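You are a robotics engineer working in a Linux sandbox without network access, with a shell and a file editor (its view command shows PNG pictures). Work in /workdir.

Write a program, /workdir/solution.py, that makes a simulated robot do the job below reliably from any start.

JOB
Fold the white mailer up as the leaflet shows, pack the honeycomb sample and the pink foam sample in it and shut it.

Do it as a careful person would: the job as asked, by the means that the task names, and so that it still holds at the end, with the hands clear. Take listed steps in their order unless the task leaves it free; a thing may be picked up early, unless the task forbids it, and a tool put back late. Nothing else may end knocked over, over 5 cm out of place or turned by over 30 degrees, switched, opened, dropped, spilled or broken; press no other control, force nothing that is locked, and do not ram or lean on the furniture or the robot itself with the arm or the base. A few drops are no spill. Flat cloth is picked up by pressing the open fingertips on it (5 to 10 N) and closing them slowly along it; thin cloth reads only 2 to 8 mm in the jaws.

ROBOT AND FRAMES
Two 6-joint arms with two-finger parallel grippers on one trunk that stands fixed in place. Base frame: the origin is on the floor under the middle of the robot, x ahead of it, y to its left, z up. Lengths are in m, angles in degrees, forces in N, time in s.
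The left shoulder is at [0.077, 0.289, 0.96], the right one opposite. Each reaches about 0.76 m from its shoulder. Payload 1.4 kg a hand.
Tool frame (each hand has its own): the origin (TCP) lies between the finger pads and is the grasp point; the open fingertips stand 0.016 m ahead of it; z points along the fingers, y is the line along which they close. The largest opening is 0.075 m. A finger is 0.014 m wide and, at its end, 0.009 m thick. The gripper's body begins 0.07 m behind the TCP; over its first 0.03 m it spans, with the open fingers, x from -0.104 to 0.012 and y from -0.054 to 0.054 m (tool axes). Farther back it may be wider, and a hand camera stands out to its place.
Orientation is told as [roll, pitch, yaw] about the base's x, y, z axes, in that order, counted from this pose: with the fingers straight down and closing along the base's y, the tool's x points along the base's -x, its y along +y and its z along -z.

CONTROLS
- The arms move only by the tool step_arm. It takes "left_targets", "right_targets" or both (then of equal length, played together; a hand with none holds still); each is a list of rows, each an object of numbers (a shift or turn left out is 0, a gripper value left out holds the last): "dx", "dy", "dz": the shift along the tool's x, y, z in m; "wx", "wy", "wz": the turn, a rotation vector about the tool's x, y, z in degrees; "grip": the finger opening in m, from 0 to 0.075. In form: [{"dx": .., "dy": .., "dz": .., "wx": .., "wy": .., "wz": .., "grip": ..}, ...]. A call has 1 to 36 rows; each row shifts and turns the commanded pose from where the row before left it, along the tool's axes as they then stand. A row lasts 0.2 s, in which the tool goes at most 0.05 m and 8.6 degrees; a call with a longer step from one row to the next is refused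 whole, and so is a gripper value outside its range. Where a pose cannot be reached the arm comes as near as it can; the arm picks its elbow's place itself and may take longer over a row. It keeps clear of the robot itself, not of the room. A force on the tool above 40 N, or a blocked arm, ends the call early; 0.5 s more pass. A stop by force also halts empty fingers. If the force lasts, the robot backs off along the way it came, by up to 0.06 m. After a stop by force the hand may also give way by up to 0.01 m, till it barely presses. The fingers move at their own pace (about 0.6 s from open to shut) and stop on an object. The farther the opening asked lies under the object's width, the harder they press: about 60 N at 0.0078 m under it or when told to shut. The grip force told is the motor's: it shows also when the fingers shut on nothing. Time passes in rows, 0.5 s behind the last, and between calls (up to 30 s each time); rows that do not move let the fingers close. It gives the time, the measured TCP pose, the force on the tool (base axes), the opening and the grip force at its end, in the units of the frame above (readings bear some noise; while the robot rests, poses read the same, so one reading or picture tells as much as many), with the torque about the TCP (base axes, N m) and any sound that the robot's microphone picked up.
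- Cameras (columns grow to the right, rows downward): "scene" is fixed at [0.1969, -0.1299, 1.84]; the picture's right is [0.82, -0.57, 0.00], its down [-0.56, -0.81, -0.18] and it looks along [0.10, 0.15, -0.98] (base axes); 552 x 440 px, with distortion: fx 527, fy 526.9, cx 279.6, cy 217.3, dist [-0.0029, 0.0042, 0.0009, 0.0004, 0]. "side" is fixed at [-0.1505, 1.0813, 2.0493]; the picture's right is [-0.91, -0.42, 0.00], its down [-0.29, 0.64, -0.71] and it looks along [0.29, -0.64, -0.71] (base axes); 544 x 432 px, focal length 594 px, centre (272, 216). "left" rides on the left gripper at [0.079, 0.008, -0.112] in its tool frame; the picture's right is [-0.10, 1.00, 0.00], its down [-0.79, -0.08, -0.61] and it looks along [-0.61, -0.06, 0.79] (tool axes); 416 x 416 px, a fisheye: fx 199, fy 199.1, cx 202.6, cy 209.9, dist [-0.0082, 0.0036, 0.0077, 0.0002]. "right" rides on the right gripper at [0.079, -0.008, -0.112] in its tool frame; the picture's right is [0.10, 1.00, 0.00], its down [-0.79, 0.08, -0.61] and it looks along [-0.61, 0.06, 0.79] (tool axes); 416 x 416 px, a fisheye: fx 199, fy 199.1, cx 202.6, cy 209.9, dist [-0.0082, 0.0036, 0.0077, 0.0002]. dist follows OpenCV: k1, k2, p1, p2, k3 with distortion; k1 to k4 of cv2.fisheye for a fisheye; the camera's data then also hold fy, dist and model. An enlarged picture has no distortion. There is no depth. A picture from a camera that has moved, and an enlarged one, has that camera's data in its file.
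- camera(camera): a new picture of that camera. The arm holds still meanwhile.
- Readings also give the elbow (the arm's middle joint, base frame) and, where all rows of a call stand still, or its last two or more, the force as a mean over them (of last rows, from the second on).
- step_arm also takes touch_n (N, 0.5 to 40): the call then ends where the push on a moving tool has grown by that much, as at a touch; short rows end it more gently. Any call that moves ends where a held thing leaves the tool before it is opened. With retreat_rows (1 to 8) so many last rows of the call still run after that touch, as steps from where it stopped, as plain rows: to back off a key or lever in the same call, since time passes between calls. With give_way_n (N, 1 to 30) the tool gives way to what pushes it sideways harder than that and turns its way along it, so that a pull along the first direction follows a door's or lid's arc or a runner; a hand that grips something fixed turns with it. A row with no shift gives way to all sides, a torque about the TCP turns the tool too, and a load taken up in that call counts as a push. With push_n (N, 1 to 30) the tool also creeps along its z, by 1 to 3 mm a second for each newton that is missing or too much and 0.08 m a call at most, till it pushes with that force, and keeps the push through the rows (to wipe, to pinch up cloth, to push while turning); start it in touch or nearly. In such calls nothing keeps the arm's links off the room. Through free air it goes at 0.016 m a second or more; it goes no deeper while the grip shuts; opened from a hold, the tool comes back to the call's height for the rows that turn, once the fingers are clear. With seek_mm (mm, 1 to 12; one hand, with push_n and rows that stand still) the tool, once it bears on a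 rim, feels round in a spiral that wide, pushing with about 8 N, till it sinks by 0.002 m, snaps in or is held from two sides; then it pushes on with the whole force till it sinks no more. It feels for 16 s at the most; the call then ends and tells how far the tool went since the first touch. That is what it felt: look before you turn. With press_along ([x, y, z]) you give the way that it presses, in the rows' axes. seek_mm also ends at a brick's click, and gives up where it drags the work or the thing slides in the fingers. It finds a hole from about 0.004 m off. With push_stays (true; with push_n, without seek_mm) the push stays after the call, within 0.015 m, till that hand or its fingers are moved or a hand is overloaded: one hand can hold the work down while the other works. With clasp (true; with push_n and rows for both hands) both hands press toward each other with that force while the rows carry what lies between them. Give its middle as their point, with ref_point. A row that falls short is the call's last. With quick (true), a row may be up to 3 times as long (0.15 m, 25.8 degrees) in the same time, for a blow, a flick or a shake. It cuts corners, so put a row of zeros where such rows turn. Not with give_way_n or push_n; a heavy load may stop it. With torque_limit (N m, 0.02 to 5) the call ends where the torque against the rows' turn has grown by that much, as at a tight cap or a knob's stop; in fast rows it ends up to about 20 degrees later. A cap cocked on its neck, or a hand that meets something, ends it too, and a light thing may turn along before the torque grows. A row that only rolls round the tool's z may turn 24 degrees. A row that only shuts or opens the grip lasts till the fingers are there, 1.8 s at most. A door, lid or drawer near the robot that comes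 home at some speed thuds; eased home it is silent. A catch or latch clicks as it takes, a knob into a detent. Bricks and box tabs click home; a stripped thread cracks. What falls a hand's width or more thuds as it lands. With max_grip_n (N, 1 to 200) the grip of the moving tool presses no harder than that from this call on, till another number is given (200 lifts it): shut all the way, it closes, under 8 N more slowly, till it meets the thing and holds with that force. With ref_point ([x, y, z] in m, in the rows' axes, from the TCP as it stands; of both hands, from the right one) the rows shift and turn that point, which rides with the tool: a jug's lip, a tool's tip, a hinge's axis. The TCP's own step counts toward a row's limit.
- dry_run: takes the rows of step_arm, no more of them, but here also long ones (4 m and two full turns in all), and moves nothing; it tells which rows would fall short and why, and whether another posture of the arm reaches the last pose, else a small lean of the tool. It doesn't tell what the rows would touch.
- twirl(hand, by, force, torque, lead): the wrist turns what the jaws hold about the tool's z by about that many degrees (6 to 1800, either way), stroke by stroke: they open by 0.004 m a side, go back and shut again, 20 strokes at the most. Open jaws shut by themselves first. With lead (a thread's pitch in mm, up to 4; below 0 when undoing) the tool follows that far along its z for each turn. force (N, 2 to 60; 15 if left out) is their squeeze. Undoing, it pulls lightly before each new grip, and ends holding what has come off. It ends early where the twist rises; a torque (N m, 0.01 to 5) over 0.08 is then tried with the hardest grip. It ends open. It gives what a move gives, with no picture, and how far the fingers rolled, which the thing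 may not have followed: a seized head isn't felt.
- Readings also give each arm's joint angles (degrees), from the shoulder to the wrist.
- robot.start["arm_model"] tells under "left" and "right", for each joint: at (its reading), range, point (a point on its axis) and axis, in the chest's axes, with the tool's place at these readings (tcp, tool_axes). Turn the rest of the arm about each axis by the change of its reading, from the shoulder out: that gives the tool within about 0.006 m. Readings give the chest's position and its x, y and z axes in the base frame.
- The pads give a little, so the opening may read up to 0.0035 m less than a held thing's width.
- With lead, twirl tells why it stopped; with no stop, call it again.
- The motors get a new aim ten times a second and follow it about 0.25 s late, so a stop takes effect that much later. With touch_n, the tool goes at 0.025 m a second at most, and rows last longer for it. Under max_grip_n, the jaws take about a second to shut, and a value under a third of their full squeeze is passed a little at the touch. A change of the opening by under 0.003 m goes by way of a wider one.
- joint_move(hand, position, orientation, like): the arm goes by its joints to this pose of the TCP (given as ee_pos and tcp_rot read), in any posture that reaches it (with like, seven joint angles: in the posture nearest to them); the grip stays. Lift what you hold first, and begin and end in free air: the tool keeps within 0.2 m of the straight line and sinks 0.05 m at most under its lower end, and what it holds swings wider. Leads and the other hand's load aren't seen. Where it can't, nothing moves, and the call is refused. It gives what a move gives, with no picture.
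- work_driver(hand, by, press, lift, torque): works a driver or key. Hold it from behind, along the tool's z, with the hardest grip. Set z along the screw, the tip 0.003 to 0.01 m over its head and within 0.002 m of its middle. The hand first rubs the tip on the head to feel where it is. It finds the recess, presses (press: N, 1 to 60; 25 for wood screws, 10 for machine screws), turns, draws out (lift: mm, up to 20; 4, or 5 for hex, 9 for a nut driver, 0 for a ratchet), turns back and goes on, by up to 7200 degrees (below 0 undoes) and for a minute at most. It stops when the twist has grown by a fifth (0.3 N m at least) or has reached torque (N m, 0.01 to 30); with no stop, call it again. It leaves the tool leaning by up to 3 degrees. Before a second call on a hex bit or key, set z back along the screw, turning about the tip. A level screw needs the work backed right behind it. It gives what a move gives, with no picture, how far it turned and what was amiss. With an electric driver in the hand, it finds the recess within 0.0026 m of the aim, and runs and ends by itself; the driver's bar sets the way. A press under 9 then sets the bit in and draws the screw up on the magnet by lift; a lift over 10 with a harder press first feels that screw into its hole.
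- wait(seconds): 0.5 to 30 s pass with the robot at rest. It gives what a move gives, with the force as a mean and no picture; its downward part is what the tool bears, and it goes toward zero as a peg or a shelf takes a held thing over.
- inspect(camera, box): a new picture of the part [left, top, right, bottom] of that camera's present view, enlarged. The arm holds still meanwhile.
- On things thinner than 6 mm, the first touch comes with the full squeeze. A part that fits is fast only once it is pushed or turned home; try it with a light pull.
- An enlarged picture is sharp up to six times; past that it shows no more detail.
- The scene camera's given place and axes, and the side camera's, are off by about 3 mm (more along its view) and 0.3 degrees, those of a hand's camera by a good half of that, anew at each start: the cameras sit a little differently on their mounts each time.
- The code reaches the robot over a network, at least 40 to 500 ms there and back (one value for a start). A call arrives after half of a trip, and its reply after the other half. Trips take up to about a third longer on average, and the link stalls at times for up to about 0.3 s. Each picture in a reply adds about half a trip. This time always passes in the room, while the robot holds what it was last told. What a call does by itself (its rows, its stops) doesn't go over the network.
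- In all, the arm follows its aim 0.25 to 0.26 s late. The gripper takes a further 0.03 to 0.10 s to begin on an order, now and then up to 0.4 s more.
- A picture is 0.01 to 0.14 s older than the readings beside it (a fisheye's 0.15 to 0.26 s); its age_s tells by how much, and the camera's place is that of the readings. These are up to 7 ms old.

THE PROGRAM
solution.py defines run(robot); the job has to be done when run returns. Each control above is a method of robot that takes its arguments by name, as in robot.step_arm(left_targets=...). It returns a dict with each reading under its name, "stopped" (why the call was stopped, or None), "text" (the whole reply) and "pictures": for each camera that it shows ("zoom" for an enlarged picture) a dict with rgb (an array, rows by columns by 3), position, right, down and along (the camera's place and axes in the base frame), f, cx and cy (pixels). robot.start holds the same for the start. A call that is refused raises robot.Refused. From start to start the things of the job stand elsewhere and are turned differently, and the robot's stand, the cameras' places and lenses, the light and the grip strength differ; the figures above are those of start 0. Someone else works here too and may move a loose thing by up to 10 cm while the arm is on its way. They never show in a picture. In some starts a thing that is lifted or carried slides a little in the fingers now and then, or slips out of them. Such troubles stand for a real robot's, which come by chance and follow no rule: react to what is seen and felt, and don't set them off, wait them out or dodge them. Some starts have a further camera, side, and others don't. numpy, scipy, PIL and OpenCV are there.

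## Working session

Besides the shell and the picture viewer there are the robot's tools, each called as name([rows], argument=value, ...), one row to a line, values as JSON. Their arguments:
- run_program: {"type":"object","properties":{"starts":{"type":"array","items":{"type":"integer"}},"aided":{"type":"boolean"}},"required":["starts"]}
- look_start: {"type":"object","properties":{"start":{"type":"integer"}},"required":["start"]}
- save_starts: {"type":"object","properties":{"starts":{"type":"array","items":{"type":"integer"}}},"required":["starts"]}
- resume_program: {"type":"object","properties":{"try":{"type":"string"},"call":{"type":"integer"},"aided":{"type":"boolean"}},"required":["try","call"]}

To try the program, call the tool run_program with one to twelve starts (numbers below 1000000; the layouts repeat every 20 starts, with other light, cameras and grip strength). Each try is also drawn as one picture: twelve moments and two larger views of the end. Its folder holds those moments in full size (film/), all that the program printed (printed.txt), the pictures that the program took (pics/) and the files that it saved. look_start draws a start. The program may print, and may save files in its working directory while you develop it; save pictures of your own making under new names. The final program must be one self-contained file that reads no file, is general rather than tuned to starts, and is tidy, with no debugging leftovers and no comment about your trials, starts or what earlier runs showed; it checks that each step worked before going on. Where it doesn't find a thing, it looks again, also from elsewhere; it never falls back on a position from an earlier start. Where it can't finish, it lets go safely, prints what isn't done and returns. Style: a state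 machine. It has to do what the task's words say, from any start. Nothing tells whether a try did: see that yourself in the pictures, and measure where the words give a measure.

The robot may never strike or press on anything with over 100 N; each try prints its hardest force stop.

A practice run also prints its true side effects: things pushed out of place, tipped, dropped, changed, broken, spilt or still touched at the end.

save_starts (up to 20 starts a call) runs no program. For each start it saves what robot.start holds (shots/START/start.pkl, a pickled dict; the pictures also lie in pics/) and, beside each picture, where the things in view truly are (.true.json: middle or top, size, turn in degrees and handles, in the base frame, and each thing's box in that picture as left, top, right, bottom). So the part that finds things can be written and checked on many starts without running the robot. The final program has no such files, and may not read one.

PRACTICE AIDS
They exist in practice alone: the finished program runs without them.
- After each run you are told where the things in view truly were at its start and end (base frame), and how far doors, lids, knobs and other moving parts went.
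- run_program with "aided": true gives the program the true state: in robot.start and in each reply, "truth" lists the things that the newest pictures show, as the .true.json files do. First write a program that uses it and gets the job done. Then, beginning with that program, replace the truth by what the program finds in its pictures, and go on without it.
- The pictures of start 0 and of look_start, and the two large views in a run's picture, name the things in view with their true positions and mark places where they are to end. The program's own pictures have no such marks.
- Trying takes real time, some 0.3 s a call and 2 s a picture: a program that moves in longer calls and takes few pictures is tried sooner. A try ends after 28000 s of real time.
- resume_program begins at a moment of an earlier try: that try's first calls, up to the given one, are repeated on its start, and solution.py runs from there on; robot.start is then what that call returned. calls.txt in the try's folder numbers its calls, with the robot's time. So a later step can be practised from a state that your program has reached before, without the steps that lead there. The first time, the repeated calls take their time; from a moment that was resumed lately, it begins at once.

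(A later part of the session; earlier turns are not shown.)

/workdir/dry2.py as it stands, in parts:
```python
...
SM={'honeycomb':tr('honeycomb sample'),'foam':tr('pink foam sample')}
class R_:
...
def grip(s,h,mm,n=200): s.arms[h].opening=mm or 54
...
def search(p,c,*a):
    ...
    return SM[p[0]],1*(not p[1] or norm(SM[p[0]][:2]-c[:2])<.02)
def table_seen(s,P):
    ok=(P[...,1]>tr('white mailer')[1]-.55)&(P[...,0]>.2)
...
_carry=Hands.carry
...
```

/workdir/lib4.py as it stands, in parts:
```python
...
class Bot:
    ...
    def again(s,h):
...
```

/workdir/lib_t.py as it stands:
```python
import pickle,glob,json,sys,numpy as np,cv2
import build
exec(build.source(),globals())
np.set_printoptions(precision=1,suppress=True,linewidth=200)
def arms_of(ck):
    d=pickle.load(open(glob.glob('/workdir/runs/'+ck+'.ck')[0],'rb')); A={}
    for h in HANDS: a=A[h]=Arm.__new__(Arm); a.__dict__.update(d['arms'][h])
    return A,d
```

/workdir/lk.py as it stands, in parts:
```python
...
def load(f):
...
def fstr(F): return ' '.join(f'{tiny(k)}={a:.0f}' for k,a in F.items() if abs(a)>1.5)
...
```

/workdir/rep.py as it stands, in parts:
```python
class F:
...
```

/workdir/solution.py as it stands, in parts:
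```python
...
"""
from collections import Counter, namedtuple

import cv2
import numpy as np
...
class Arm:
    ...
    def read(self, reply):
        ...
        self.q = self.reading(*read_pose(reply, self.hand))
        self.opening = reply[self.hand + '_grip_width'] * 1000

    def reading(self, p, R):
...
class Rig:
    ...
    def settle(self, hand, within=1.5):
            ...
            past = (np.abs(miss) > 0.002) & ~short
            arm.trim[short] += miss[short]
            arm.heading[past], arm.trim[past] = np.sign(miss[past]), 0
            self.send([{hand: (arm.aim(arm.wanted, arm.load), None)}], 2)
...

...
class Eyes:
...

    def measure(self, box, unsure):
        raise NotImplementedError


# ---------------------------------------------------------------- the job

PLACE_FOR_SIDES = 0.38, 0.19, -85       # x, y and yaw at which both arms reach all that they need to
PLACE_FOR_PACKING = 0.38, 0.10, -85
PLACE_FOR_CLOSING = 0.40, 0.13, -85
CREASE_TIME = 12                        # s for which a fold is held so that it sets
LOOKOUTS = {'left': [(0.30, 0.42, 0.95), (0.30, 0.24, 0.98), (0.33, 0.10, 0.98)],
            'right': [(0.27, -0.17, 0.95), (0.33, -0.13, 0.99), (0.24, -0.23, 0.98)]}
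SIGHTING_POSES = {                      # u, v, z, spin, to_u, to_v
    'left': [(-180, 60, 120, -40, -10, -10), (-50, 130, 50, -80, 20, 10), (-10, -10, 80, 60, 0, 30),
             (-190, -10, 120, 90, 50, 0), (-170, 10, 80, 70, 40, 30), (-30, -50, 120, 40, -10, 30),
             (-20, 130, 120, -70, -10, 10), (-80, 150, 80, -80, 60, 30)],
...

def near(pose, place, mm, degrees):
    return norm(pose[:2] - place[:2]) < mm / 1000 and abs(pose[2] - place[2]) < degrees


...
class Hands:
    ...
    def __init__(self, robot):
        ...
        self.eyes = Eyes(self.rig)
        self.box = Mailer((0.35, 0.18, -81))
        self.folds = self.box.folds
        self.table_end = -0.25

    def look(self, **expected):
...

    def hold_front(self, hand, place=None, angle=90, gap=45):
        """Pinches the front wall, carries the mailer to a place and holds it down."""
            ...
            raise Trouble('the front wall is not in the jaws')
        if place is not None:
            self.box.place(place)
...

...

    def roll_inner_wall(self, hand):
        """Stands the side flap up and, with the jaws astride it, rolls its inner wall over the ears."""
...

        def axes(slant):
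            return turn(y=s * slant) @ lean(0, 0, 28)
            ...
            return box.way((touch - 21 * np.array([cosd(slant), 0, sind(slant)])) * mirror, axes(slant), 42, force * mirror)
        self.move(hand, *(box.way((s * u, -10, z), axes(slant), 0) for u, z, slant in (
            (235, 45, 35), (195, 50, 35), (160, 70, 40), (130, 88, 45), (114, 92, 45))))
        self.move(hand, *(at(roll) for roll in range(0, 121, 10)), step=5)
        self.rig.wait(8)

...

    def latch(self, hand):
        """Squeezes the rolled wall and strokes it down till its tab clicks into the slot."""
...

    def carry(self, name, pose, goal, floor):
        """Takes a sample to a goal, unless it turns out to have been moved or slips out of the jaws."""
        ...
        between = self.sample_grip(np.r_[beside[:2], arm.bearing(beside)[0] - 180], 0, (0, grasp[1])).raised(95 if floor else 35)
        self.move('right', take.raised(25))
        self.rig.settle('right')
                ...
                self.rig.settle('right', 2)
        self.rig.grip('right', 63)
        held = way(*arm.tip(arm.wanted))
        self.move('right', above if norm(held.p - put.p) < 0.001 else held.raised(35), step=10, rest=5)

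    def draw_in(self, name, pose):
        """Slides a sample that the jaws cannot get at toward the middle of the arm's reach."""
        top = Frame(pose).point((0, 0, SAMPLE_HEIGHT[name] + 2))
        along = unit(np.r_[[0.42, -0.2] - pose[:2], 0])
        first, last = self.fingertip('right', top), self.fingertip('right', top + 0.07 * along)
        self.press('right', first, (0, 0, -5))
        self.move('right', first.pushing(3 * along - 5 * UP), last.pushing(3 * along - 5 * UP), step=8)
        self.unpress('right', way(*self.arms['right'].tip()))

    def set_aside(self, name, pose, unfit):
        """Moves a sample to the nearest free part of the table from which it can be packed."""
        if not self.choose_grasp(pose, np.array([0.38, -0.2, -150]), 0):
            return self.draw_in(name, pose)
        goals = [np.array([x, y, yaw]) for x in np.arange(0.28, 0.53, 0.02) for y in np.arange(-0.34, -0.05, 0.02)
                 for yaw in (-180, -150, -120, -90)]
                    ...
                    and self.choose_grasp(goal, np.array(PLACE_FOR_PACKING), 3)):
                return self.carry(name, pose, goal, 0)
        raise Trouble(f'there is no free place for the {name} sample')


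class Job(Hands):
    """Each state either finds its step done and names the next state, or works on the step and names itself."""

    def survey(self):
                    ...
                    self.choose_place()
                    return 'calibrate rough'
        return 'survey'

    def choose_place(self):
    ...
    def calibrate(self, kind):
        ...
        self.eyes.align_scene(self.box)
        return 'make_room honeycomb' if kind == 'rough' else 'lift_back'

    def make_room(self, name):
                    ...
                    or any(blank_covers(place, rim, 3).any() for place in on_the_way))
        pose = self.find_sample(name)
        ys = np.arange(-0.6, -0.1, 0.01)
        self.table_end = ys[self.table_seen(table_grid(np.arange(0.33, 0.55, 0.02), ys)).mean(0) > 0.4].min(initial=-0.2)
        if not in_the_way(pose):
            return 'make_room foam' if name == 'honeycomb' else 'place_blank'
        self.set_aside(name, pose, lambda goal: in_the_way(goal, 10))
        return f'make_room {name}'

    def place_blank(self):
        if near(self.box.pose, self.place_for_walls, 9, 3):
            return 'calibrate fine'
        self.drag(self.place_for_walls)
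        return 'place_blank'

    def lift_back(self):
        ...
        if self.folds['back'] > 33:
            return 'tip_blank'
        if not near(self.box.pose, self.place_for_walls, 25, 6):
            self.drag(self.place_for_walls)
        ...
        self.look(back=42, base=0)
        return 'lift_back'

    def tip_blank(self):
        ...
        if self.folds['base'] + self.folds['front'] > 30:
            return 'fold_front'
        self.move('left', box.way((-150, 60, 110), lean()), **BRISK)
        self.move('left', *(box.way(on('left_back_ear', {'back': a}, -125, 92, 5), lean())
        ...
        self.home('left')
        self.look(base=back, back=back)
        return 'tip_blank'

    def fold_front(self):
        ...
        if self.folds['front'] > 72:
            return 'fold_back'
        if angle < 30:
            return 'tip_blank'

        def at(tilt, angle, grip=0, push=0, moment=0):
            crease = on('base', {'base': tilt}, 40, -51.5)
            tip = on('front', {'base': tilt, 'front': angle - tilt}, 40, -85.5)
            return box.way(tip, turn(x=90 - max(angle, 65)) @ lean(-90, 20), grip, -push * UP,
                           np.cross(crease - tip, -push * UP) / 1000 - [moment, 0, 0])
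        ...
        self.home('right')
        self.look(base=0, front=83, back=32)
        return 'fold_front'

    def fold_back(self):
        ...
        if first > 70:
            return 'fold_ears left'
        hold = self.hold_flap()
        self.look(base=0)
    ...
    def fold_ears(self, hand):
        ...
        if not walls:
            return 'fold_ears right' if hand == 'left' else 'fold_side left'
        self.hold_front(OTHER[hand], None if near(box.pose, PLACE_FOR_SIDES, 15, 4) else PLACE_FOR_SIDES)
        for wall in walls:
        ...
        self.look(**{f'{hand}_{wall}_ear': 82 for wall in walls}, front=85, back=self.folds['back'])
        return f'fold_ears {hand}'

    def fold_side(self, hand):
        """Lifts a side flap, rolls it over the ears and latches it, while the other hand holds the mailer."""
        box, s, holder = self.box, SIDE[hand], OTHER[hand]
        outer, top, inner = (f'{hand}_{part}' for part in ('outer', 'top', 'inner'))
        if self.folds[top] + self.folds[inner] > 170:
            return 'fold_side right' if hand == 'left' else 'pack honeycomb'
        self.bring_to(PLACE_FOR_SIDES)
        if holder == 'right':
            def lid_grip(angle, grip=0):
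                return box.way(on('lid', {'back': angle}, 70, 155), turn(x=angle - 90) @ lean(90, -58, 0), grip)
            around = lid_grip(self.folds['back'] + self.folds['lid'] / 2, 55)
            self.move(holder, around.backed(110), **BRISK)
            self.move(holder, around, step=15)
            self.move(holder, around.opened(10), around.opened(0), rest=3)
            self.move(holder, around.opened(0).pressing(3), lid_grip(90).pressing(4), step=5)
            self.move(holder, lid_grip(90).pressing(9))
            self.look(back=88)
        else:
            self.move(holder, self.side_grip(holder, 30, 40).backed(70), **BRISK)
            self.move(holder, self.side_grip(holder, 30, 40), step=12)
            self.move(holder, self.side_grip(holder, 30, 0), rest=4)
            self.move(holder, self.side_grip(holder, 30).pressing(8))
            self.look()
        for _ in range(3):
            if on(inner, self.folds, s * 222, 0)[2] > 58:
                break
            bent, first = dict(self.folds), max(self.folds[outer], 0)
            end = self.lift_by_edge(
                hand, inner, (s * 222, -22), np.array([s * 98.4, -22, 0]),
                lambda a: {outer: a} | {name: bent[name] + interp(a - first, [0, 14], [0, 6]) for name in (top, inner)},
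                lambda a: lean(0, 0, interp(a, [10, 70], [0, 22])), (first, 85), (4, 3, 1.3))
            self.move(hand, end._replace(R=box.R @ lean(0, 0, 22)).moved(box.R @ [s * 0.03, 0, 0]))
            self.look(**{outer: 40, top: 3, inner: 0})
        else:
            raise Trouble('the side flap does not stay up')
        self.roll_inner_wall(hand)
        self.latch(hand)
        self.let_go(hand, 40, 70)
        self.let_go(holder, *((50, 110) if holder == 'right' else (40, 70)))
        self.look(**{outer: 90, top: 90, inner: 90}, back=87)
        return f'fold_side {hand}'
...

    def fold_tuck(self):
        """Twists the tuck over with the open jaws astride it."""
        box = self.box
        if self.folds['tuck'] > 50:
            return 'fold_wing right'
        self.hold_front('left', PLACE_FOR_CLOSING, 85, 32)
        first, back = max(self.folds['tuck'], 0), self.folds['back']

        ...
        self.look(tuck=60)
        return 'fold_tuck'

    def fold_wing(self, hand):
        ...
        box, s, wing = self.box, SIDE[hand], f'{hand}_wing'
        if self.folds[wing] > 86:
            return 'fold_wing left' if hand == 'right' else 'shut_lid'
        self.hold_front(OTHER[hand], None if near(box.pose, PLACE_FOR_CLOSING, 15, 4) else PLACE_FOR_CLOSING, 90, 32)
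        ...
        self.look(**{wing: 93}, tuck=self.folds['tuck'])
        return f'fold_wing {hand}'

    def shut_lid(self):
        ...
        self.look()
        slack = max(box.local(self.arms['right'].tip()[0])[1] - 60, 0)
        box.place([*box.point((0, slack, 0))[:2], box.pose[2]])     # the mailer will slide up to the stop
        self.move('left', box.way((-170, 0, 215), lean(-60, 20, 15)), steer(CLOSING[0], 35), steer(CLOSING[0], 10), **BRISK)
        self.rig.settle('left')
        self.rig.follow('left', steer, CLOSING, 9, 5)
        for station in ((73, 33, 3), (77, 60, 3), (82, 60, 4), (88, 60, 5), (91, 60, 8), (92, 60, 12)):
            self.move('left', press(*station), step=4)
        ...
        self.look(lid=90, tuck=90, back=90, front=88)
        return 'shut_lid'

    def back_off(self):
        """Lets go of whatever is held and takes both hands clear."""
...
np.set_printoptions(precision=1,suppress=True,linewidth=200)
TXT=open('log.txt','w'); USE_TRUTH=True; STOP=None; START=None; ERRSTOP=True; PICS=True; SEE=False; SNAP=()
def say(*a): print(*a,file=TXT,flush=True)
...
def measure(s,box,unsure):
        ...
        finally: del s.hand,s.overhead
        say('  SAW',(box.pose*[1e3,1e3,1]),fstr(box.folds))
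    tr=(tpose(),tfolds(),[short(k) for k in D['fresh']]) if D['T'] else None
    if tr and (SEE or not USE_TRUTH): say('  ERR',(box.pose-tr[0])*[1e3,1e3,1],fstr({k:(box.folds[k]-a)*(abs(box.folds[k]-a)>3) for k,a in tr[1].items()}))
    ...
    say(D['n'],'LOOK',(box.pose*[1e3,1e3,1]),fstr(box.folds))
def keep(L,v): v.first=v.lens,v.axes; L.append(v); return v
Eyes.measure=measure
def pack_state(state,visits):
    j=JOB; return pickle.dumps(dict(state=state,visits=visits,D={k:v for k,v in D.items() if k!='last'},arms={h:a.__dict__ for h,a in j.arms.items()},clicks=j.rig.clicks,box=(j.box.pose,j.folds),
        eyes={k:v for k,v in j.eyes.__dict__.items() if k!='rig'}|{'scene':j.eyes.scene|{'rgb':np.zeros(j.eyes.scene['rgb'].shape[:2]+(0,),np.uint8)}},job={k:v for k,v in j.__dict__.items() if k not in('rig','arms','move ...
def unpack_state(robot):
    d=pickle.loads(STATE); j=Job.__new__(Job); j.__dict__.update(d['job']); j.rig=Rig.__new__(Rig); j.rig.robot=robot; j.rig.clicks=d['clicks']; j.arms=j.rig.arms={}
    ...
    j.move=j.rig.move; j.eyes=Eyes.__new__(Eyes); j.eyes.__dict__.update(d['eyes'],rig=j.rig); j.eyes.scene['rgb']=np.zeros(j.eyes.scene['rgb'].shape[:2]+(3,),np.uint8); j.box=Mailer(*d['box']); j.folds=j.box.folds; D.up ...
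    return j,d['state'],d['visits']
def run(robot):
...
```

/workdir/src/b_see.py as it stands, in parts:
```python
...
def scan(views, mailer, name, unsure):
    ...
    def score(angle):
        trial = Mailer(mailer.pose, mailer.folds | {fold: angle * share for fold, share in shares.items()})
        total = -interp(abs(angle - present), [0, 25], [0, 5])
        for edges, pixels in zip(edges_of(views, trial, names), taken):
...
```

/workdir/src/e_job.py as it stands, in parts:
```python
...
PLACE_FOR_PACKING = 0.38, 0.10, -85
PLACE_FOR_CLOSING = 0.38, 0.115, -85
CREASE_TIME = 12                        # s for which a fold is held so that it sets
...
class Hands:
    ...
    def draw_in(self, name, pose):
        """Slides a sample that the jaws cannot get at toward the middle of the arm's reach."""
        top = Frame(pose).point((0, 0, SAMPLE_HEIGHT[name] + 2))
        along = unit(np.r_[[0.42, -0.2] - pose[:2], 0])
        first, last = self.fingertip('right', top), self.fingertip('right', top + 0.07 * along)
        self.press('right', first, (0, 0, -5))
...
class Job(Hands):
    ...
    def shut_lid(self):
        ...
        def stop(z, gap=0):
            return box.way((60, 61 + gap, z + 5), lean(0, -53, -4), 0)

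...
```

```bash
cd /workdir && cp -r src src_ctx11 && cat > /tmp/p.py <<'EOF'
from rep import *
B("[0, 25], [0, 5])","[0, 25], [0, 4])")
C("""        self.opening = reply[self.hand + '_grip_width'] * 1000
""","""        self.opening, self.squeeze = reply[self.hand + '_grip_width'] * 1000, reply[self.hand + '_gripper_force']
""")
C("            arm.trim[short] += miss[short]\n","            arm.trim[short] = np.clip(arm.trim + miss, -0.026, 0.026)[short]\n")
D.span("    def measure(self, box, unsure):",None,'''    def measure(self, box, unsure):
        """Finds the mailer's place and folds, near its last place or else farther off. A hand on it hides much."""
        enough = 0.3 if any(arm.load.any() for arm in self.rig.arms.values()) else 0.5
        views, found = [self.hand(hand) for hand in HANDS], []
        for centre, reach in ((box.point((0, 40, 50)), 0.024), (None, 0.15)):
            trial = Mailer(box.pose, box.folds)
            found.append((track([*map(copy, views), self.overhead(centre)], trial, unsure, reach), trial))
            if found[-1][0] > enough:
                break
        support, best = max(found, key=lambda pair: pair[0])
        if support < 0.2:
            raise Trouble('the mailer is not to be seen')
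        box.place(best.pose)
        box.folds.update(best.folds)
''')
A("from collections import Counter, namedtuple\n","from collections import Counter, namedtuple\nfrom copy import copy\n")

E("PLACE_FOR_CLOSING = 0.38, 0.115, -85","PLACE_FOR_CLOSING = 0.375, 0.115, -85")
E("PLACE_FOR_SIDES = 0.38, 0.19, -85 ","""STEPS = {                               # the states in their order, each with the folds that it may change
    'survey': '', 'calibrate rough': '', 'make_room honeycomb': '', 'make_room foam': '', 'place_blank': '',
    'calibrate fine': '', 'lift_back': 'base back', 'tip_blank': 'base back', 'fold_front': 'base front back',
    'fold_back': 'base back',
    'fold_ears left': 'front back left_front_ear left_back_ear',
    'fold_ears right': 'front back right_front_ear right_back_ear',
    'fold_side left': 'back left_outer left_top left_inner',
    'fold_side right': 'right_outer right_top right_inner',
    'pack honeycomb': '', 'check_packed honeycomb': '', 'pack foam': '', 'check_packed foam': '',
    'fold_tuck': 'tuck', 'fold_wing right': 'tuck right_wing', 'fold_wing left': 'tuck left_wing',
    'shut_lid': 'lid tuck'}
NEXT, AGAIN = 'next', 'again'
MOST_VISITS = 7
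PLACE_FOR_SIDES = 0.38, 0.19, -85 """)
E("""        self.box = Mailer((0.35, 0.18, -81))
        self.folds = self.box.folds
        self.table_end = -0.25
""","""        self.box = Mailer(PLACE_FOR_SIDES)
        self.folds = self.box.folds
        self.views, self.table_end, self.place_for_walls = [], None, None
""")
E.span("    def hold_front(self","        if place is not None:",'''    def pinch_front(self, hand, angle, gap):
        around = self.front_grip(hand, min(self.folds['front'], 90), gap)
        self.move(hand, around.backed(70), **BRISK)
        self.rig.settle(hand, 3)
        self.move(hand, around, step=12)
        self.move(hand, around.opened(12), self.front_grip(hand, angle), step=2, rest=3)
        if not 0.5 < self.arms[hand].opening < 6:
            raise Trouble('the front wall is not in the jaws')

    def hold_front(self, hand, place=None, angle=90, gap=45):
        """Pinches the front wall, carries the mailer to a place and holds it down."""
        self.pinch_front(hand, angle, gap)
''')
E.span("    def roll_inner_wall(self, hand):","        def axes(slant):",'''    def hold_for_side(self, holder):
        """Holds the mailer down by the lid or by the finished side wall."""
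        def lid_grip(angle, grip=0):
            return self.box.way(on('lid', {'back': angle}, 70, 155), turn(x=angle - 90) @ lean(90, -58, 0), grip)
        if holder == 'right':
            around = lid_grip(self.folds['back'] + self.folds['lid'] / 2, 55)
            self.move(holder, around.backed(110), **BRISK)
            self.move(holder, around, step=15)
            self.move(holder, around.opened(10), around.opened(0), rest=3)
            self.move(holder, around.opened(0).pressing(3), lid_grip(90).pressing(4), step=5)
            self.move(holder, lid_grip(90).pressing(9))
        else:
            self.move(holder, self.side_grip(holder, 30, 40).backed(70), **BRISK)
            self.move(holder, self.side_grip(holder, 30, 40), step=12)
            self.move(holder, self.side_grip(holder, 30, 0), rest=4)
            self.move(holder, self.side_grip(holder, 30).pressing(8))
        if not 0.5 < self.arms[holder].opening < 14:
            raise Trouble('the mailer is not in the jaws')
        self.look(back=88)

    def lift_side_flap(self, hand):
        """Breaks the side flap's crease, so that it stays up at a slant."""
        box, s = self.box, SIDE[hand]
        outer, top, inner = (f'{hand}_{part}' for part in ('outer', 'top', 'inner'))
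        for attempt in range(4):
            if on(inner, self.folds, s * 222, 0)[2] > 58:
                return
            if attempt == 3:
                raise Trouble('the side flap does not stay up')
            bent, first = dict(self.folds), max(self.folds[outer], 0)
            end = self.lift_by_edge(
                hand, inner, (s * 222, -22), np.array([s * 98.4, -22, 0]),
                lambda a: {outer: a} | {name: bent[name] + interp(a - first, [0, 14], [0, 6]) for name in (top, inner)},
                lambda a: lean(0, 0, interp(a, [10, 70], [0, 22])), (first, 85), (4, 3, 1.3))
            self.move(hand, end._replace(R=box.R @ lean(0, 0, 22)).moved(box.R @ [s * 0.03, 0, 0]))
            self.look(**{outer: 40, top: 3, inner: 0})

    def roll_inner_wall(self, hand):
        """Stands the side flap up and, with the jaws astride it, rolls its inner wall over the ears."""
        s, box = SIDE[hand], self.box
        mirror = np.array([-s, 1, 1])

''')
E.span("        self.move(hand, *(box.way((s * u, -10, z), axes(slant), 0) for u, z, slant in (","        self.rig.wait(8)",'''        if self.folds[f'{hand}_top'] + self.folds[f'{hand}_inner'] < 70:
            first, way_in = 0, ((235, 45, 35, 0), (195, 50, 35, 0), (160, 70, 40, 0), (130, 88, 45, 0), (114, 92, 45, 0))
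        else:       # the flap has been rolled before, and hangs over the ears
            first, way_in = 110, ((200, 80, 45, 64), (142, 53, 45, 64), (119, 59, 45, 60), (82, 55, 25, 48))
        self.move(hand, *(box.way((s * u, -10, z), axes(slant), grip) for u, z, slant, grip in way_in))
        self.move(hand, *(at(roll) for roll in range(first, 121, 10)), step=5)
''')
E.span("    def latch(self, hand):","    def table_seen(",'''    def latch(self, hand, squeezes):
        """Squeezes the rolled wall and strokes it down till its tab clicks into the slot."""
        for squeeze in squeezes:
            self.move(hand, self.side_grip(hand, 24))
            self.move(hand, self.side_grip(hand, 24, squeeze), rest=5)
            for z, push in ((22, 5), (20, 9), (18, 12), (15, 14)):
                if not self.rig.clicks:
                    self.move(hand, self.side_grip(hand, z, None, push), step=2)
            self.move(hand, self.side_grip(hand, 19, None, 3))
            self.move(hand, self.side_grip(hand, 20, 22), rest=3)
            if self.rig.clicks:
                break
        self.move(hand, self.side_grip(hand, 24))

    def find_sample(self, name):
        """Looks for a sample on the table, from one place after another."""
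        for lookout in LOOKOUTS['right']:
            self.move('right', way(lookout, FINGERS_DOWN, 75), rest=5, **BRISK)
            self.views = [self.eyes.hand('right'), self.eyes.overhead()]
            pose, score = max((search(sample_probes([view], name, 0), (0.42, 0, 0), (0.27, 0.47, 89), (0.015, 0.015, 15))
                               for view in self.views), key=lambda found: found[1])
            if score > 0.42 and self.table_seen(sample_rim(pose, 20)).mean() > 0.35:
                return pose
        return None

''')
E.span("    def carry(self","        self.move('right', take.raised(25))",'''    def over_mailer(self, slant):
        return self.sample_grip(np.r_[self.box.point((0, -9, 0))[:2], self.box.pose[2]], 88, (0, slant))

    def carry(self, name, pose, goal, floor):
        """Takes a sample to a goal, unless it turns out to have been moved or slips out of the jaws."""
        arm, grasp = self.arms['right'], self.choose_grasp(pose, goal, floor)
        self.move('right', self.sample_grip(pose, 0, grasp).opened(75).raised(110), **BRISK)
        self.move('right', self.sample_grip(pose, 0, grasp).raised(45), rest=5)
        seen, score = search(sample_probes([self.eyes.hand('right')], name, 0), pose, (0.03, 0.03, 20), (0.006, 0.006, 6))
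        if score < 0.35 or not near(seen, pose, 20, 15):
            self.move('right', self.sample_grip(pose, 0, grasp).raised(110), **BRISK)
            return False
        take, put = self.sample_grip(seen, 0, grasp), self.sample_grip(goal, floor, (0, grasp[1]))
        above = self.over_mailer(grasp[1]) if floor else put.raised(35)
        beside = Frame(goal).point((180, -40, 0)) if floor else (take.p + put.p) / 2
        between = self.sample_grip(np.r_[beside[:2], arm.bearing(beside)[0] - 180], 0, (0, grasp[1]))
        between = between.raised(95 if floor else 35)
''')
E.span("        self.rig.grip('right', 63)","    def set_aside(",'''        self.rig.grip('right', 63)
        end = way(*arm.tip(arm.wanted))
        self.move('right', above if norm(end.p - put.p) < 0.001 else end.raised(35), step=10, rest=5)
        return True

    def slide(self, name, pose, floor, shift):
        """Slides a sample with a fingertip on it."""
        top, drag = Frame(pose).point((0, 0, floor + SAMPLE_HEIGHT[name] + 2)), 3 * unit(shift) - 5 * UP
        first, last = self.fingertip('right', top), self.fingertip('right', top + shift)
        self.move('right', first.raised(90), **BRISK)
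        self.press('right', first, (0, 0, -5))
        self.move('right', first.pushing(drag), last.pushing(drag), step=8)
        end = way(*self.arms['right'].tip())
        self.move('right', end.pressing(3), end.raised(2), end.raised(90))

''')
E("""            return self.draw_in(name, pose)
""","""            self.slide(name, pose, 0, 0.07 * unit(np.r_[[0.42, -0.2] - pose[:2], 0]))
            return
""")
E("""                return self.carry(name, pose, goal, 0)
""","""                self.carry(name, pose, goal, 0)
                return
""")
E('''    """Each state either finds its step done and names the next state, or works on the step and names itself."""
''','''    """Each state either finds its step done, or works on it, looks, and asks to be entered again."""

    def __init__(self, robot):
        super().__init__(robot)
        self.visits, self.tries = Counter(), 0
''')
E("""                    return 'calibrate rough'
        return 'survey'
""","""                    return NEXT
        return AGAIN
""")
E("        return 'make_room honeycomb' if kind == 'rough' else 'lift_back'\n","        return NEXT\n")
E("""        pose = self.find_sample(name)
        ys =""","""        pose = self.find_sample(name)
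        if pose is None:
            return AGAIN
        ys =""")
E("            return 'make_room foam' if name == 'honeycomb' else 'place_blank'\n","            return NEXT\n")
E("        return f'make_room {name}'\n","        return AGAIN\n")
E("""        if near(self.box.pose, self.place_for_walls, 9, 3):
            return 'calibrate fine'
        self.drag(self.place_for_walls)
        return 'place_blank'
""","""        if near(self.box.pose, self.place_for_walls, 9 if self.tries < 4 else 16, 3):
            return NEXT
        self.drag(self.place_for_walls)
        return AGAIN
""")
E("""> 33:
            return 'tip_blank'""","""> 33:
            return NEXT""")
E("        return 'lift_back'\n","        return AGAIN\n")
E("""> 30:
            return 'fold_front'""","""> 30:
            return NEXT""")
E("""back=back)
        return 'tip_blank'""","""back=back)
        return AGAIN""")
E("            return 'fold_back'\n        if angle","            return NEXT\n        if angle")
E("""turn(x=90 - max(angle, 65)) @ lean(-90, 20), grip""","""turn(x=90 - max(angle, 65)) @ lean(-90, slant), grip""")
E("""        if angle < 30:
            return 'tip_blank'
""","""        if angle < 30:
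            return 'tip_blank'
        slant = interp(box.pose[0], [0.29, 0.35], [20, 32])
""")
E("""front=83, back=32)
        return 'fold_front'""","""front=85, back=32)
        return AGAIN""")
E("            return 'fold_ears left'\n","            return NEXT\n")
E("        return 'fold_back'\n","        return AGAIN\n")
E("            return 'fold_ears right' if hand == 'left' else 'fold_side left'\n","            return NEXT\n")
E("        return f'fold_ears {hand}'\n","        return AGAIN\n")
E.span("    def fold_side(self, hand):","    def fold_tuck(",'''    def fold_side(self, hand):
        """Lifts a side flap, rolls it over the ears and latches it, while the other hand holds the mailer."""
        holder, (outer, top, inner) = OTHER[hand], (f'{hand}_{part}' for part in ('outer', 'top', 'inner'))
        standing = self.folds[outer] > 80 and self.folds[top] + self.folds[inner] > 150
        if standing and (self.rig.clicks or self.tries > 3):
            return NEXT
        self.rig.clicks, release = 0, (50, 110) if holder == 'right' else (40, 70)
        self.bring_to(PLACE_FOR_SIDES)
        self.hold_for_side(holder)
        if standing:
            self.move(hand, self.side_grip(hand, 40, 34).backed(70), **BRISK)
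        else:
            self.lift_side_flap(hand)
            self.roll_inner_wall(hand)
        self.move(hand, self.side_grip(hand, 40, 34, 2, 91), self.side_grip(hand, 24, 34, 2, 91), step=4)
        self.latch(hand, (8.3, 9.2))
        if not self.rig.clicks:     # a front wall that leans out holds the tab up with its ear
            self.move(hand, self.side_grip(hand, 24, 8.6), rest=5)
            self.let_go(holder, *release)
            self.pinch_front(holder, 89, 40)
            self.move(holder, self.front_grip(holder, 89).pressing(9))
            self.latch(hand, (8.6, 7.5, 9.2))
            release = 40, 70
        self.let_go(hand, 40, 70)
        self.let_go(holder, *release)
        self.look(**{outer: 90, top: 82, inner: 98}, back=87)
        return AGAIN

    def packed_pose(self):
        return np.array([*self.box.point((0, 5, 0))[:2], self.box.pose[2]])

    def pack(self, name):
        """Lays a sample into the mailer."""
        self.bring_to(PLACE_FOR_PACKING, 12, 4)
        pose = self.find_sample(name)
        if pose is None:
            return NEXT
        if not self.choose_grasp(pose, self.packed_pose(), STACK[name]):
            self.set_aside(name, pose, lambda goal: False)
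            return AGAIN
        return NEXT if self.carry(name, pose, self.packed_pose(), STACK[name]) else AGAIN

    def check_packed(self, name):
        """Looks into the mailer: the sample must lie clear of where the wings and the tuck will go."""
        goal, above = self.packed_pose(), self.over_mailer(30).opened(63)
        beside = self.box.way((170, -40, 110), lean(70, -30, 5))
        if norm(self.arms['right'].tip()[0] - above.p) > 0.1:
            self.move('right', beside, **BRISK)
        self.move('right', above, rest=5)
        probes = sample_probes([self.eyes.hand('right')], name, STACK[name])
        pose, score = search(probes, goal, (0.036, 0.06, 42), (0.006, 0.006, 6))
        u, v, _ = self.box.local(sample_rim(pose)).T
        astray = score > 0.3 and (np.abs(u).max() > 80 or v.min() < -41) and self.tries < 5
        if astray:
            self.slide(name, pose, STACK[name], np.r_[(goal - pose)[:2], 0])
            return AGAIN
        self.move('right', beside, **BRISK)
        self.home('right')
        self.look()
        return NEXT if score > 0.3 else f'pack {name}'

''')
E("""        if self.folds['tuck'] > 50:
            return 'fold_wing right'""","""        if self.folds['tuck'] > (46 if self.tries < 3 else 35):
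            return NEXT""")
E("        return 'fold_tuck'\n","        return AGAIN\n")
E("""        if self.folds[wing] > 86:
            return 'fold_wing left' if hand == 'right' else 'shut_lid'""","""        if self.folds[wing] > (86 if self.tries < 4 else 80):
            return NEXT""")
E("        return f'fold_wing {hand}'\n","        return AGAIN\n")
E("""        box = self.box
        if self.folds['lid'] > 84:
            return None
        self.bring_to(PLACE_FOR_CLOSING)
""","""        box, first = self.box, self.folds['lid']
        if first > (85 if self.tries < 3 else 78):
            return NEXT
        if first < 15:
            self.bring_to(PLACE_FOR_CLOSING)
""")
E("box.way((60, 61 + gap, z + 5), lean(0, -53, -4), 0)","box.way((60, 61.5 + gap, z + 5), lean(0, -53, -6), 0)")
E("slack = max(box.local(self.arms['right'].tip()[0])[1] - 60, 0)","slack = 0.6 * max(box.local(self.arms['right'].tip()[0])[1] - 60, 0)")
E.span("        self.move('left', box.way((-170, 0, 215), lean(-60, 20, 15)), steer(","        for station in ((73",'''        self.move('left', box.way((-170, 0, 215), lean(-60, 20, 15)), **BRISK)
        if first < 68:
            stations = closing_stations(first, self.folds['tuck'])
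            self.move('left', steer(stations[0], 35), steer(stations[0], 10), **BRISK)
            self.rig.settle('left')
            self.rig.follow('left', steer, stations, 9, 5)
        else:
            self.move('left', press(73, 60).raised(50), press(73, 60), **BRISK)
''')
E("def near(pose, place",'''def closing_stations(lid, tuck):
    """A lid that is part of the way down is kept there till its tuck is folded under."""
    if lid < 15:
        return CLOSING
    under = min(lid, 48), 124, 0.05, 0.19
    return [*np.linspace((lid, tuck, 0, 0.02), under, 7), *(station for station in CLOSING if station[0] > under[0])]


def near(pose, place''')
E.span("        return 'shut_lid'\n\n    def back_off",None,'''        return AGAIN

    def back_off(self, back):
        """Sets a sample down, lets go of whatever is held and takes both hands clear, over the top of the lid."""
        self.rig.restart()
        for hand, arm in self.arms.items():
            if arm.opening > 45 and arm.squeeze > 5:
                p, R = arm.tip()
                self.move(hand, way([*p[:2], min(p[2], TABLE + 0.02)], R), step=6)
            if arm.opening > 1:
                self.rig.grip(hand, min(arm.opening + (9 if arm.opening > 45 else 25), 75))
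        for hand, arm in self.arms.items():
            clear = way(*arm.tip()).raised(3).backed(back)
            self.move(hand, clear, step=10)
            u, v, z = self.box.local(clear.p)
            if SIDE[hand] * u < 200:
                self.move(hand, clear.raised(max(220 - z, 0)),
                          self.box.way((SIDE[hand] * 230, v, 220), lean(0, -SIDE[hand] * 25, 5)), **BRISK)
            self.home(hand)

    def recover(self, state):
        """Clears the hands and finds the mailer again, from other places if need be. Returns whether it was found."""
        for back, height in ((70, 0), (20, 45), (0, -30)):
            try:
                self.back_off(back)
                self.rig.move_both({hand: [way(*arm.tip(arm.wanted)).raised(height)] for hand, arm in self.arms.items()})
                self.look(**{name: self.folds[name] for name in STEPS[state].split()})
                return True
            except Trouble as trouble:
                print(f'recovering from {state}: {trouble}')
        return False

    def step(self, state):
        """Runs a state and returns the one to follow, or None at the end."""
        self.visits[state] += 1
        self.tries = self.visits[state]
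        name, *arguments = state.split()
        try:
            if self.tries > 1:
                self.rig.resend()
            outcome = getattr(self, name)(*arguments)
        except Trouble as trouble:
            print(f'{state}: {trouble}')
            if not self.eyes.rounds:
                return 'survey'
            if not self.recover(state):
                self.visits[state] = MOST_VISITS
            return state
        if outcome == NEXT:
            return next(iter(steps_from(state)[1:]), None)
        return state if outcome == AGAIN else outcome


def run(robot):
    job, state = Job(robot), 'survey'
    while state and job.visits[state] < MOST_VISITS:
        state = job.step(state)
    print('Not done: ' + ', '.join(steps_from(state)) if state else 'The mailer is folded, packed and shut.')
''')
E("def closing_stations(lid",'''def steps_from(state):
    return list(STEPS)[list(STEPS).index(state):]


def closing_stations(lid''')

Z.span("def pack_state(","def unpack_state",'''def pack_state(state):
    j=JOB; return pickle.dumps(dict(state=state,visits=j.visits,D={k:v for k,v in D.items() if k!='last'},arms={h:a.__dict__ for h,a in j.arms.items()},clicks=j.rig.clicks,box=(j.box.pose,j.folds),
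        eyes={k:v for k,v in j.eyes.__dict__.items() if k!='rig'}|{'scene':j.eyes.scene|{'rgb':np.zeros(j.eyes.scene['rgb'].shape[:2]+(0,),np.uint8)}},job={k:v for k,v in j.__dict__.items() if k not in('rig','arms','move','eyes','box','folds','views')}))
''')
Z.span("    return j,d['state'],d['visits']",None,'''    j.visits=d['visits']; j.views=[]
    return j,d['state']
class Halt(Exception): pass
_rec=Job.recover
def rec(s,state):
    say('TROUBLE',sys.exc_info()[1])
    if ERRSTOP: raise Halt()
    return _rec(s,state)
Job.recover=rec
def run(robot):
    global JOB
    if STATE: JOB,state=unpack_state(robot); state=START or state; JOB.rig.resend()
    else: JOB,state=Job(robot),'survey'
    job=JOB; take(robot.start); D['last']=robot.start; n=-9; D['n']+=0
    try:
        while state and job.visits[state]<MOST_VISITS and not(STOP and state.startswith(STOP)):
            D['state']=state
            if D['n']>n+2: open(f'{D["n"]}_{state.replace(" ","_")}.ck','wb').write(pack_state(state))
            n=D['n']; say('=====',D['n'],state,f't={D["t"]:.0f}')
            state=job.step(state)
        if state: open(f'{D["n"]}_end.ck','wb').write(pack_state(state))
    except Halt: pass
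    except Exception: say(traceback.format_exc()); print(traceback.format_exc()[-600:])
    print('END',state,{k:v for k,v in job.visits.items() if v>2})
''')
Z("USE_TRUTH=True; STOP=None; START=None; ERRSTOP=True;","USE_TRUTH=False; STOP=None; START=None; ERRSTOP=False;")
Z("def keep(L,v):","""_track=track
def track(*a):
    q=_track(*a); say('   track',a[3],round(q,2)); return q
def keep(L,v):""")
Z("""        say('  SAW',(box.pose*[1e3,1e3,1]),fstr(box.folds))
""","")
EOF
python /tmp/p.py && python build.py dev && python -c "
import ast;ast.parse(open('solution.py').read())" && cat dry2.py && grep -n "views_of" -A12 lk.py | head -40
```

```text
"""offline kinematic run of the job: dry2.py START [first-state]"""
import build,pickle,json,glob,sys,geo,os
exec(build.source())
np.set_printoptions(precision=1,suppress=True,linewidth=200)
i=int(sys.argv[1]); T={}
for f in glob.glob(f'shots/{i}/pics/*.true.json'):
    for x in json.load(open(f))['things']: T[x['name']]=x
tr=lambda n:np.r_[T[n]['centre'][:2],T[n]['yaw']]
SM={'honeycomb':tr('honeycomb sample'),'foam':tr('pink foam sample')}
class R_:
    start=pickle.load(open(f'shots/{i}/start.pkl','rb')); Refused=KeyError
class K:
    def __init__(s,a): s.a=a
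    def fk(s,q,full):
        p,R,pts,axs=s.a.chain(q); return p,R,np.vstack([np.cross(axs,p-pts).T,axs.T]),pts
G={'PANELS':{k:(0,0,0,p.outline) for k,p in PANELS.items()},'frame':panel_frame}
Rig.call=lambda s,*a,**k:None
_solve=Arm.solve; MISS=[0]
def solve(s,*a):
    q,m=_solve(s,*a)
    if sys._getframe(1).f_code.co_name=='move_both': MISS[0]=max(MISS[0],m)
    return q,m
Arm.solve=solve
_aim=Arm.aim
def aim(s,q,l): p=_aim(s,q,l); return p+(q,s.sent)
Arm.aim=aim
def send(s,plan,rest):
    worst={}; bt=(999,); qs={h:[] for h in plan[0]}
    for n,row in enumerate(plan):
        for h,(p,g) in row.items():
            a=s.arms[h]; a.q=p[2]; qs[h].append(np.degrees(a.q))
            if g is not None: a.opening=max(g,2.8)
        if n%2 and n<len(plan)-1: continue
        parts={h:geo.armpts(K(a),a.q,a.opening/1000) for h,a in s.arms.items()}
        for h,(p,g) in row.items():
            a=s.arms[h]; C={('CMD'+k,'slab'):np.maximum(P[:,0]-.169,P[:,2]-.845).min()*1000 for k,P in geo.armpts(K(a),p[3],a.opening/1000).items()}
            C.update(geo.clear(G,parts[h],job.box.origin,job.box.R,job.folds))
            for (k,pn),d in C.items():
                if k in('f','shank') and pn!='slab' and (a.load.any() or not os.environ.get('F')): continue
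                if d<(0 if k in('f','shank') else 7): key=f'{h[0]}.{k}/{pn}'; worst[key]=min(worst.get(key,(99,)),(round(d),n))
        bt=min(bt,geo.between(parts['left'],parts['right'])+(n,))
    lim=any(np.abs(np.array(q)[:,3]).max()>82 or np.abs(np.array(q)[:,5]).max()>110 or np.abs(np.array(q)[:,4]-90).max()>82 or np.array(q)[:,2].min()<25 or np.array(q)[:,2].max()>170 for q in qs.values())
    f=sys._getframe(1)
    while f.f_code.co_name in('move','move_both'): f=f.f_back
    if worst or lim or bt[0]<35 or MISS[0]>1e-3: print(' ',f.f_code.co_name,f.f_lineno,f'/{len(plan)}',{h[0]:' '.join(f'{a:.0f}..{b:.0f}' for a,b in zip(np.min(q,0)[2:],np.max(q,0)[2:])) for h,q in qs.items()} if lim else '',' '.join(f'{k}={d}@{n}' for k,(d,n) in worst.items()),bt if bt[0]<35 else '',f'MISS {MISS[0]*1e3:.0f}' if MISS[0]>1e-3 else '')
    MISS[0]=0
Rig.send=send; Rig.settle=lambda *a:None
def grip(s,h,mm,n=200): s.arms[h].opening=mm or 54
Rig.grip=grip
Eyes.hand=Eyes.overhead=lambda *a:None; Eyes.sight=lambda *a:1; Eyes.calibrate=lambda *a:True; Eyes.align_scene=Eyes.measure=lambda *a:None
mailer_probes=lambda *a:'box'; sample_probes=lambda v,n,f:(n,f)
def search(p,c,*a):
    if p=='box': return tr('white mailer'),1
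    return SM[p[0]],1*(not p[1] or norm(SM[p[0]][:2]-c[:2])<.02)
def table_seen(s,P):
    ok=(P[...,1]>tr('white mailer')[1]-.55)&(P[...,0]>.2)
    for p in SM.values(): ok&=~(np.abs(Frame(p).local(P)[...,:2])<SAMPLE_HALF+5).all(-1)
    return ok
Hands.table_seen=table_seen
_carry=Hands.carry
def carry(s,n,p,g,f): print('   carry',n,p*[1e3,1e3,1],g*[1e3,1e3,1],s.choose_grasp(p,g,f)); _carry(s,n,p,g,f); SM[n]=g
Hands.carry=carry
Hands.meet_edge=lambda s,h,spot,*a:(s.move(h,spot.raised(50),spot),spot.p)[1]
job=Job(R_()); state='survey'; last=None; XW=os.environ.get('XW')
while state and not(len(sys.argv)>2 and state.startswith(sys.argv[2])):
    if os.environ.get('SKIP') and state in('lift_back','calibrate fine'): state='pack honeycomb'; job.box.place(PLACE_FOR_PACKING); job.folds.update({k:90 for k in PANELS if '_' in k and 'wing' not in k},front=85,back=87); job.home(*HANDS)
    if state!=last and len(sys.argv)<3: print(state)
    if XW and state.startswith('calibrate'): job.place_for_walls[0]=float(XW)
    last=state; name,*a=state.split(); state=getattr(job,name)(*a)
4:def views_of(d):
5-    return [View(p|{'rgb':cv2.imdecode(p['rgb'],1)},l.copy(),a.copy(),db) for p,l,a,db in d['views']]
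6-def tiny(k): return ''.join(x[0] for x in k.split('_')).upper() if '_' in k else k[:2]
7-def fstr(F): return ' '.join(f'{tiny(k)}={a:.0f}' for k,a in F.items() if abs(a)>1.5)
8-FILES=sorted(glob.glob('/workdir/runs/06[2-9]*/look*.pkl')+glob.glob('/workdir/runs/0[7-9]*/look*.pkl'))
9-if __name__=='__main__':
10-    for f in FILES:
11-        if sys.argv[1] in f:
12-            d=load(f); print(d['f'][-8:-4],d['state'],d['where'],'|',' '.join(map(tiny,d['unsure'])),'|',(d['prior'][0]-d['truth'][0])*[1e3,1e3,1],fstr({k:(a-d['prior'][1][k])*(abs(a-d['prior'][1][k])>3) for k,a in d['truth'][1].items()}))
```

```bash
cd /workdir && cat > /tmp/p.py <<'EOF'
from rep import *
E.span("    def slide(self, name, pose, floor, shift):","        end = way(*self.arms['right'].tip())\n        self.move('right', end.pressing(3), end.raised(2), end.raised(90))",'''    def slide(self, first, shift):
        """Slides a sample with a fingertip on it."""
        drag = 3 * unit(shift) - 5 * UP
        self.move('right', first.raised(90), **BRISK)
        self.press('right', first, (0, 0, -5))
        self.move('right', first.pushing(drag), first.moved(shift).pushing(drag), step=8)
''')
E("""            self.slide(name, pose, 0, 0.07 * unit(np.r_[[0.42, -0.2] - pose[:2], 0]))
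""","""            top = Frame(pose).point((0, 0, SAMPLE_HEIGHT[name] + 2))
            self.slide(self.fingertip('right', top), 0.07 * unit(np.r_[[0.42, -0.2] - pose[:2], 0]))
""")
E("""        astray = score > 0.3 and (np.abs(u).max() > 80 or v.min() < -41) and self.tries < 5
        if astray:
            self.slide(name, pose, STACK[name], np.r_[(goal - pose)[:2], 0])
""","""        if score > 0.3 and (np.abs(u).max() > 80 or v.min() < -41) and self.tries < 5:
            top = self.sample_grip(np.r_[pose[:2], goal[2]], STACK[name] + SAMPLE_HEIGHT[name] - 6, (0, 20))
            self.slide(top.opened(0), np.r_[(goal - pose)[:2], 0])
""")
import re
s=open('dry2.py').read()
s=s.replace("_carry(s,n,p,g,f); SM[n]=g","_carry(s,n,p,g,f); SM[n]=g; return True")
s=s[:s.index("job=Job(R_())")]+'''_latch=Hands.latch
def latch(s,h,q):
    _latch(s,h,q); s.rig.clicks=int(not os.environ.get('NOCLICK') or len(q)>2)
Hands.latch=latch
job=Job(R_()); state='survey'; last=None; XW=os.environ.get('XW'); job.eyes.rounds=[1]
def rec(s,st): raise
Job.recover=rec
while state and not(len(sys.argv)>2 and state.startswith(sys.argv[2])):
    if os.environ.get('SKIP') and state in('lift_back','calibrate fine'): state='pack honeycomb'; job.box.place(PLACE_FOR_PACKING); job.folds.update({k:90 for k in PANELS if '_' in k and 'wing' not in k},front=85,back=87); job.home(*HANDS)
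    if state!=last and len(sys.argv)<3: print(state)
    if XW and state.startswith('calibrate'): job.place_for_walls[0]=float(XW)
    if state!=last and os.environ.get('BENT') and state.startswith('fold_side'): h=state.split()[1]; job.folds.update({h+'_outer':52,h+'_top':36,h+'_inner':71})
    if state!=last and os.environ.get('LID') and state=='shut_lid': job.folds.update(lid=float(os.environ['LID']),tuck=59 if float(os.environ['LID'])<68 else 110)
    last=state; state=job.step(state)
'''
s=s.replace("Rig.send=send;","Rig.resend=lambda s:None; Rig.send=send;")
open('dry2.py','w').write(s)
EOF
python /tmp/p.py && export OMP_NUM_THREADS=1; (NOCLICK=1 BENT=1 LID=53 python dry2.py 19 > /tmp/d1.txt 2>&1 &  XW=0.29 python dry2.py 7 > /tmp/d2.txt 2>&1; wait); cut -c1-220 /tmp/d1.txt; echo ======; cut -c1-220 /tmp/d2.txt
```

```text
survey
  survey 1256 /2 {'r': '96..100 83..83 90..90 -34..-31'}   
calibrate rough
make_room honeycomb
make_room foam
place_blank
calibrate fine
lift_back
tip_blank
  tip_blank 1347 /14  l.body/tuck=-1@10 l.body/lid=1@12 l.body/left_wing=1@13  
  tip_blank 1349 /12  l.body/tuck=0@0  
fold_front
  fold_front 1376 /2  l.cam/front=2@1 l.cam/left_front_ear=3@1  
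  fold_front 1376 /6  l.cam/front=-1@2 l.cam/left_front_ear=-1@5 l.body/front=7@5  
  fold_front 1376 /6  l.body/front=-1@4 l.cam/front=-1@0 l.cam/left_front_ear=-1@0  
  fold_front 1377 /12 {'l': '72..137 13..85 42..61 -73..-53'} l.body/front=-1@0 l.cam/front=-1@0 l.cam/left_front_ear=-1@2 l.cam/base=6@4  MISS 1
  fold_front 1380 /15 {'l': '72..147 -1..85 42..67 -73..-50'} l.cam/base=6@8 l.cam/front=-1@12 l.cam/left_front_ear=-1@10 l.body/front=-1@12  
  press 959 /5  r.body/right_inner=4@0  
  let_go 1056 /2  l.body/front=0@0 l.cam/front=-1@0 l.cam/left_front_ear=-1@0  
  let_go 1057 /3  l.cam/front=0@0 l.cam/left_front_ear=-1@0  
  unpress 962 /6  r.body/right_inner=4@0  
fold_back
fold_ears left
  fold_ears 1432 /15  l.body/left_wing=7@14  
fold_ears right
  fold_ears 1432 /15  r.body/right_wing=6@14  
fold_side left
fold_side right
  pinch_front 1035 /6   (34, 'body', 'wrist', 2) 
pack honeycomb
   carry honeycomb [ 420. -144.   72.] [385.  100.4 -85. ] (180, 30)
  carry 1211 /15  r.wrist/tuck=5@14  
check_packed honeycomb
pack foam
   carry foam [605. -82.  38.] [385.  100.4 -85. ] (180, 30)
check_packed foam
fold_tuck
fold_wing right
  follow 765 /3  r.body/right_wing=5@2  
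  fold_wing 1546 /1  r.body/right_wing=5@0  
  fold_wing 1548 /19  r.body/right_wing=5@0  
fold_wing left
shut_lid
======
survey
calibrate rough
make_room honeycomb
make_room foam
place_blank
calibrate fine
lift_back
tip_blank
  tip_blank 1347 /14  l.body/tuck=0@10 l.body/lid=1@12 l.body/left_wing=1@12  
  tip_blank 1349 /12  l.body/tuck=-1@0  
fold_front
  fold_front 1376 /6  l.body/front=2@5 l.cam/front=4@4  
  fold_front 1377 /12  l.body/front=4@0  
  fold_front 1380 /15  l.body/front=3@14 l.cam/front=0@14 l.cam/left_front_ear=7@14  
  press 959 /5  r.body/right_inner=3@0  
  let_go 1056 /2  l.body/front=3@0 l.cam/front=0@0 l.cam/left_front_ear=7@0  
  unpress 962 /6  r.body/right_inner=3@0  
fold_back
  fold_back 1404 /34  l.CMDf/slab=5@33  
fold_ears left
  fold_ears 1432 /15  l.body/left_wing=7@14  
fold_ears right
  fold_ears 1432 /15  r.body/right_wing=6@14  
fold_side left
fold_side right
pack honeycomb
   carry honeycomb [ 289. -193.  -43.] [385.  100.4 -85. ] (180, 20)
  carry 1211 /15  r.wrist/tuck=5@14  
check_packed honeycomb
pack foam
   carry foam [ 453. -149.  153.] [385.  100.4 -85. ] (0, 30)
check_packed foam
fold_tuck
fold_wing right
  follow 765 /3  r.body/right_wing=5@2  
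  fold_wing 1546 /1  r.body/right_wing=5@0  
  fold_wing 1548 /19  r.body/right_wing=5@0  
fold_wing left
shut_lid
```

```bash
cd /workdir && cat > /tmp/q.py <<'EOF'
import re,sys
s=open('dry2.py').read()
s=s.replace("        if n%2 and n<len(plan)-1: continue","""        if sys._getframe(3).f_code.co_name=='fold_front' and 'left' in row and job.arms['left'].load.any():
            R=job.box.R.T@s.arms['left'].tip()[1]; z=R[:,1]; job.folds.update(base=0,front=90-np.degrees(np.arctan2(z[2]*np.sign(z[1]),abs(z[1]))))
        if n%2 and n<len(plan)-1: continue""")
sys.argv=['x','19','fold_back']
exec(s)
EOF
OMP_NUM_THREADS=1 PYTHONPATH=. python /tmp/q.py | cut -c1-200; grep -A14 "===== .* fold_front" runs/063_start19/log.txt | head -24 | cut -c1-170
```

```text
===== 126 fold_front t=237
127 fold_front l[14 -87 152] e[0 -1 -1] r0 f0 g60.6/0 ba=40 ba=41 | [-0. -0.] 0.0
128 fold_front l[41 -58 90] e[1 -1 1] r1 f0 g60.6/0 ba=40 ba=41 | [-0.1 -0.1] 0.0
129 fold_front l[45 -44 99] e[5 3 8] r1 f2 g2.2/55 fr=25 ba=40 ba=38 | [2.2 2.6] -0.1
130 fold_front l[45 -48 82] e[5 4 3] r1 f3 g2.2/55 fr=43 ba=40 ba=26 | [1.5 6.7] 0.0
131 fold_front l[43 -51 67] e[3 3 2] r1 f3 g2.2/55 fr=59 ba=40 ba=17 | [0.7 5.7] -0.5
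132 fold_front l[43 -51 52] e[3 3 1] r1 f3 g2.2/55 fr=74 ba=40 ba=8 | [1.2 4.7] -0.1
133 fold_front l[43 -48 38] e[3 3 3] r1 f3 g2.2/55 fr=88 ba=40 | [1. 4.3] -0.2
134 fold_front l[43 -20 25] e[3 6 2] r2 f4 g2.2/55 fr=138 ba=29 LFE=-3 RFE=-4 | [1.2 3.8] 0.2
135 waited fr=138 ba=29 LFE=-5 RFE=-5 | [1.2 3.8] 0.1
136 fold_front l[39 -60 38] e[-1 -5 3] r2 f2 g2.2/55 fr=87 ba=31 | [-3.2 -6.6] -0.1
137 press r[146 2 9] e[0 -3 -3] r1 f0 g0.1/40 fr=87 ba=31 | [-3. -6.6] 0.2
138 press r[148 1 1] e[2 -4 -5] r1 f14 g0.1/39 fr=87 ba=31 | [-2.8 -6.6] 0.2
139 let_go l[41 -53 39] e[1 1 3] r1 f0 g30.2/0 fr=82 ba=31 | [-2.8 -6.6] 0.2
140 let_go l[22 -58 93] e[3 2 2] r0 f0 g30.2/0 fr=82 ba=31 | [-2.8 -6.6] 0.2
--
===== 149 fold_front t=293
===== 149 fold_back t=293
150 press r[146 4 10] e[-1 -1 -2] r0 f0 g0.1/40 fr=82 ba=31 | [-0. 0.] -0.0
151 press r[148 1 1] e[2 -4 -5] r1 f14 g0.1/39 fr=82 ba=31 | [-0. 0.] -0.0
155 LOOK [346.9 181.8 -81.3] fr=82 ba=31
156 fold_back l[20 251 94] e[0 -2 -1] r0 f0 g0.0/39 fr=82 ba=29 | [-0. -0.1] -0.1
157 fold_back l[17 -110 108] e[-3 -4 0] r1 f2 g0.0/39 fr=82 ba=137 RBE=-3 li=14 tu=3 | [0.1 -1.6] 0.3
158 waited fr=82 ba=138 RBE=-5 li=13 tu=3 | [0.2 -1.9] 0.4Traceback (most recent call last):
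  File "/tmp/q.py", line 7, in <module>
    exec(s)
    ~~~~^^^
  File "<string>", line 3, in <module>
  File "<string>", line 12, in <module>
ModuleNotFoundError: No module named 'cv2'
```

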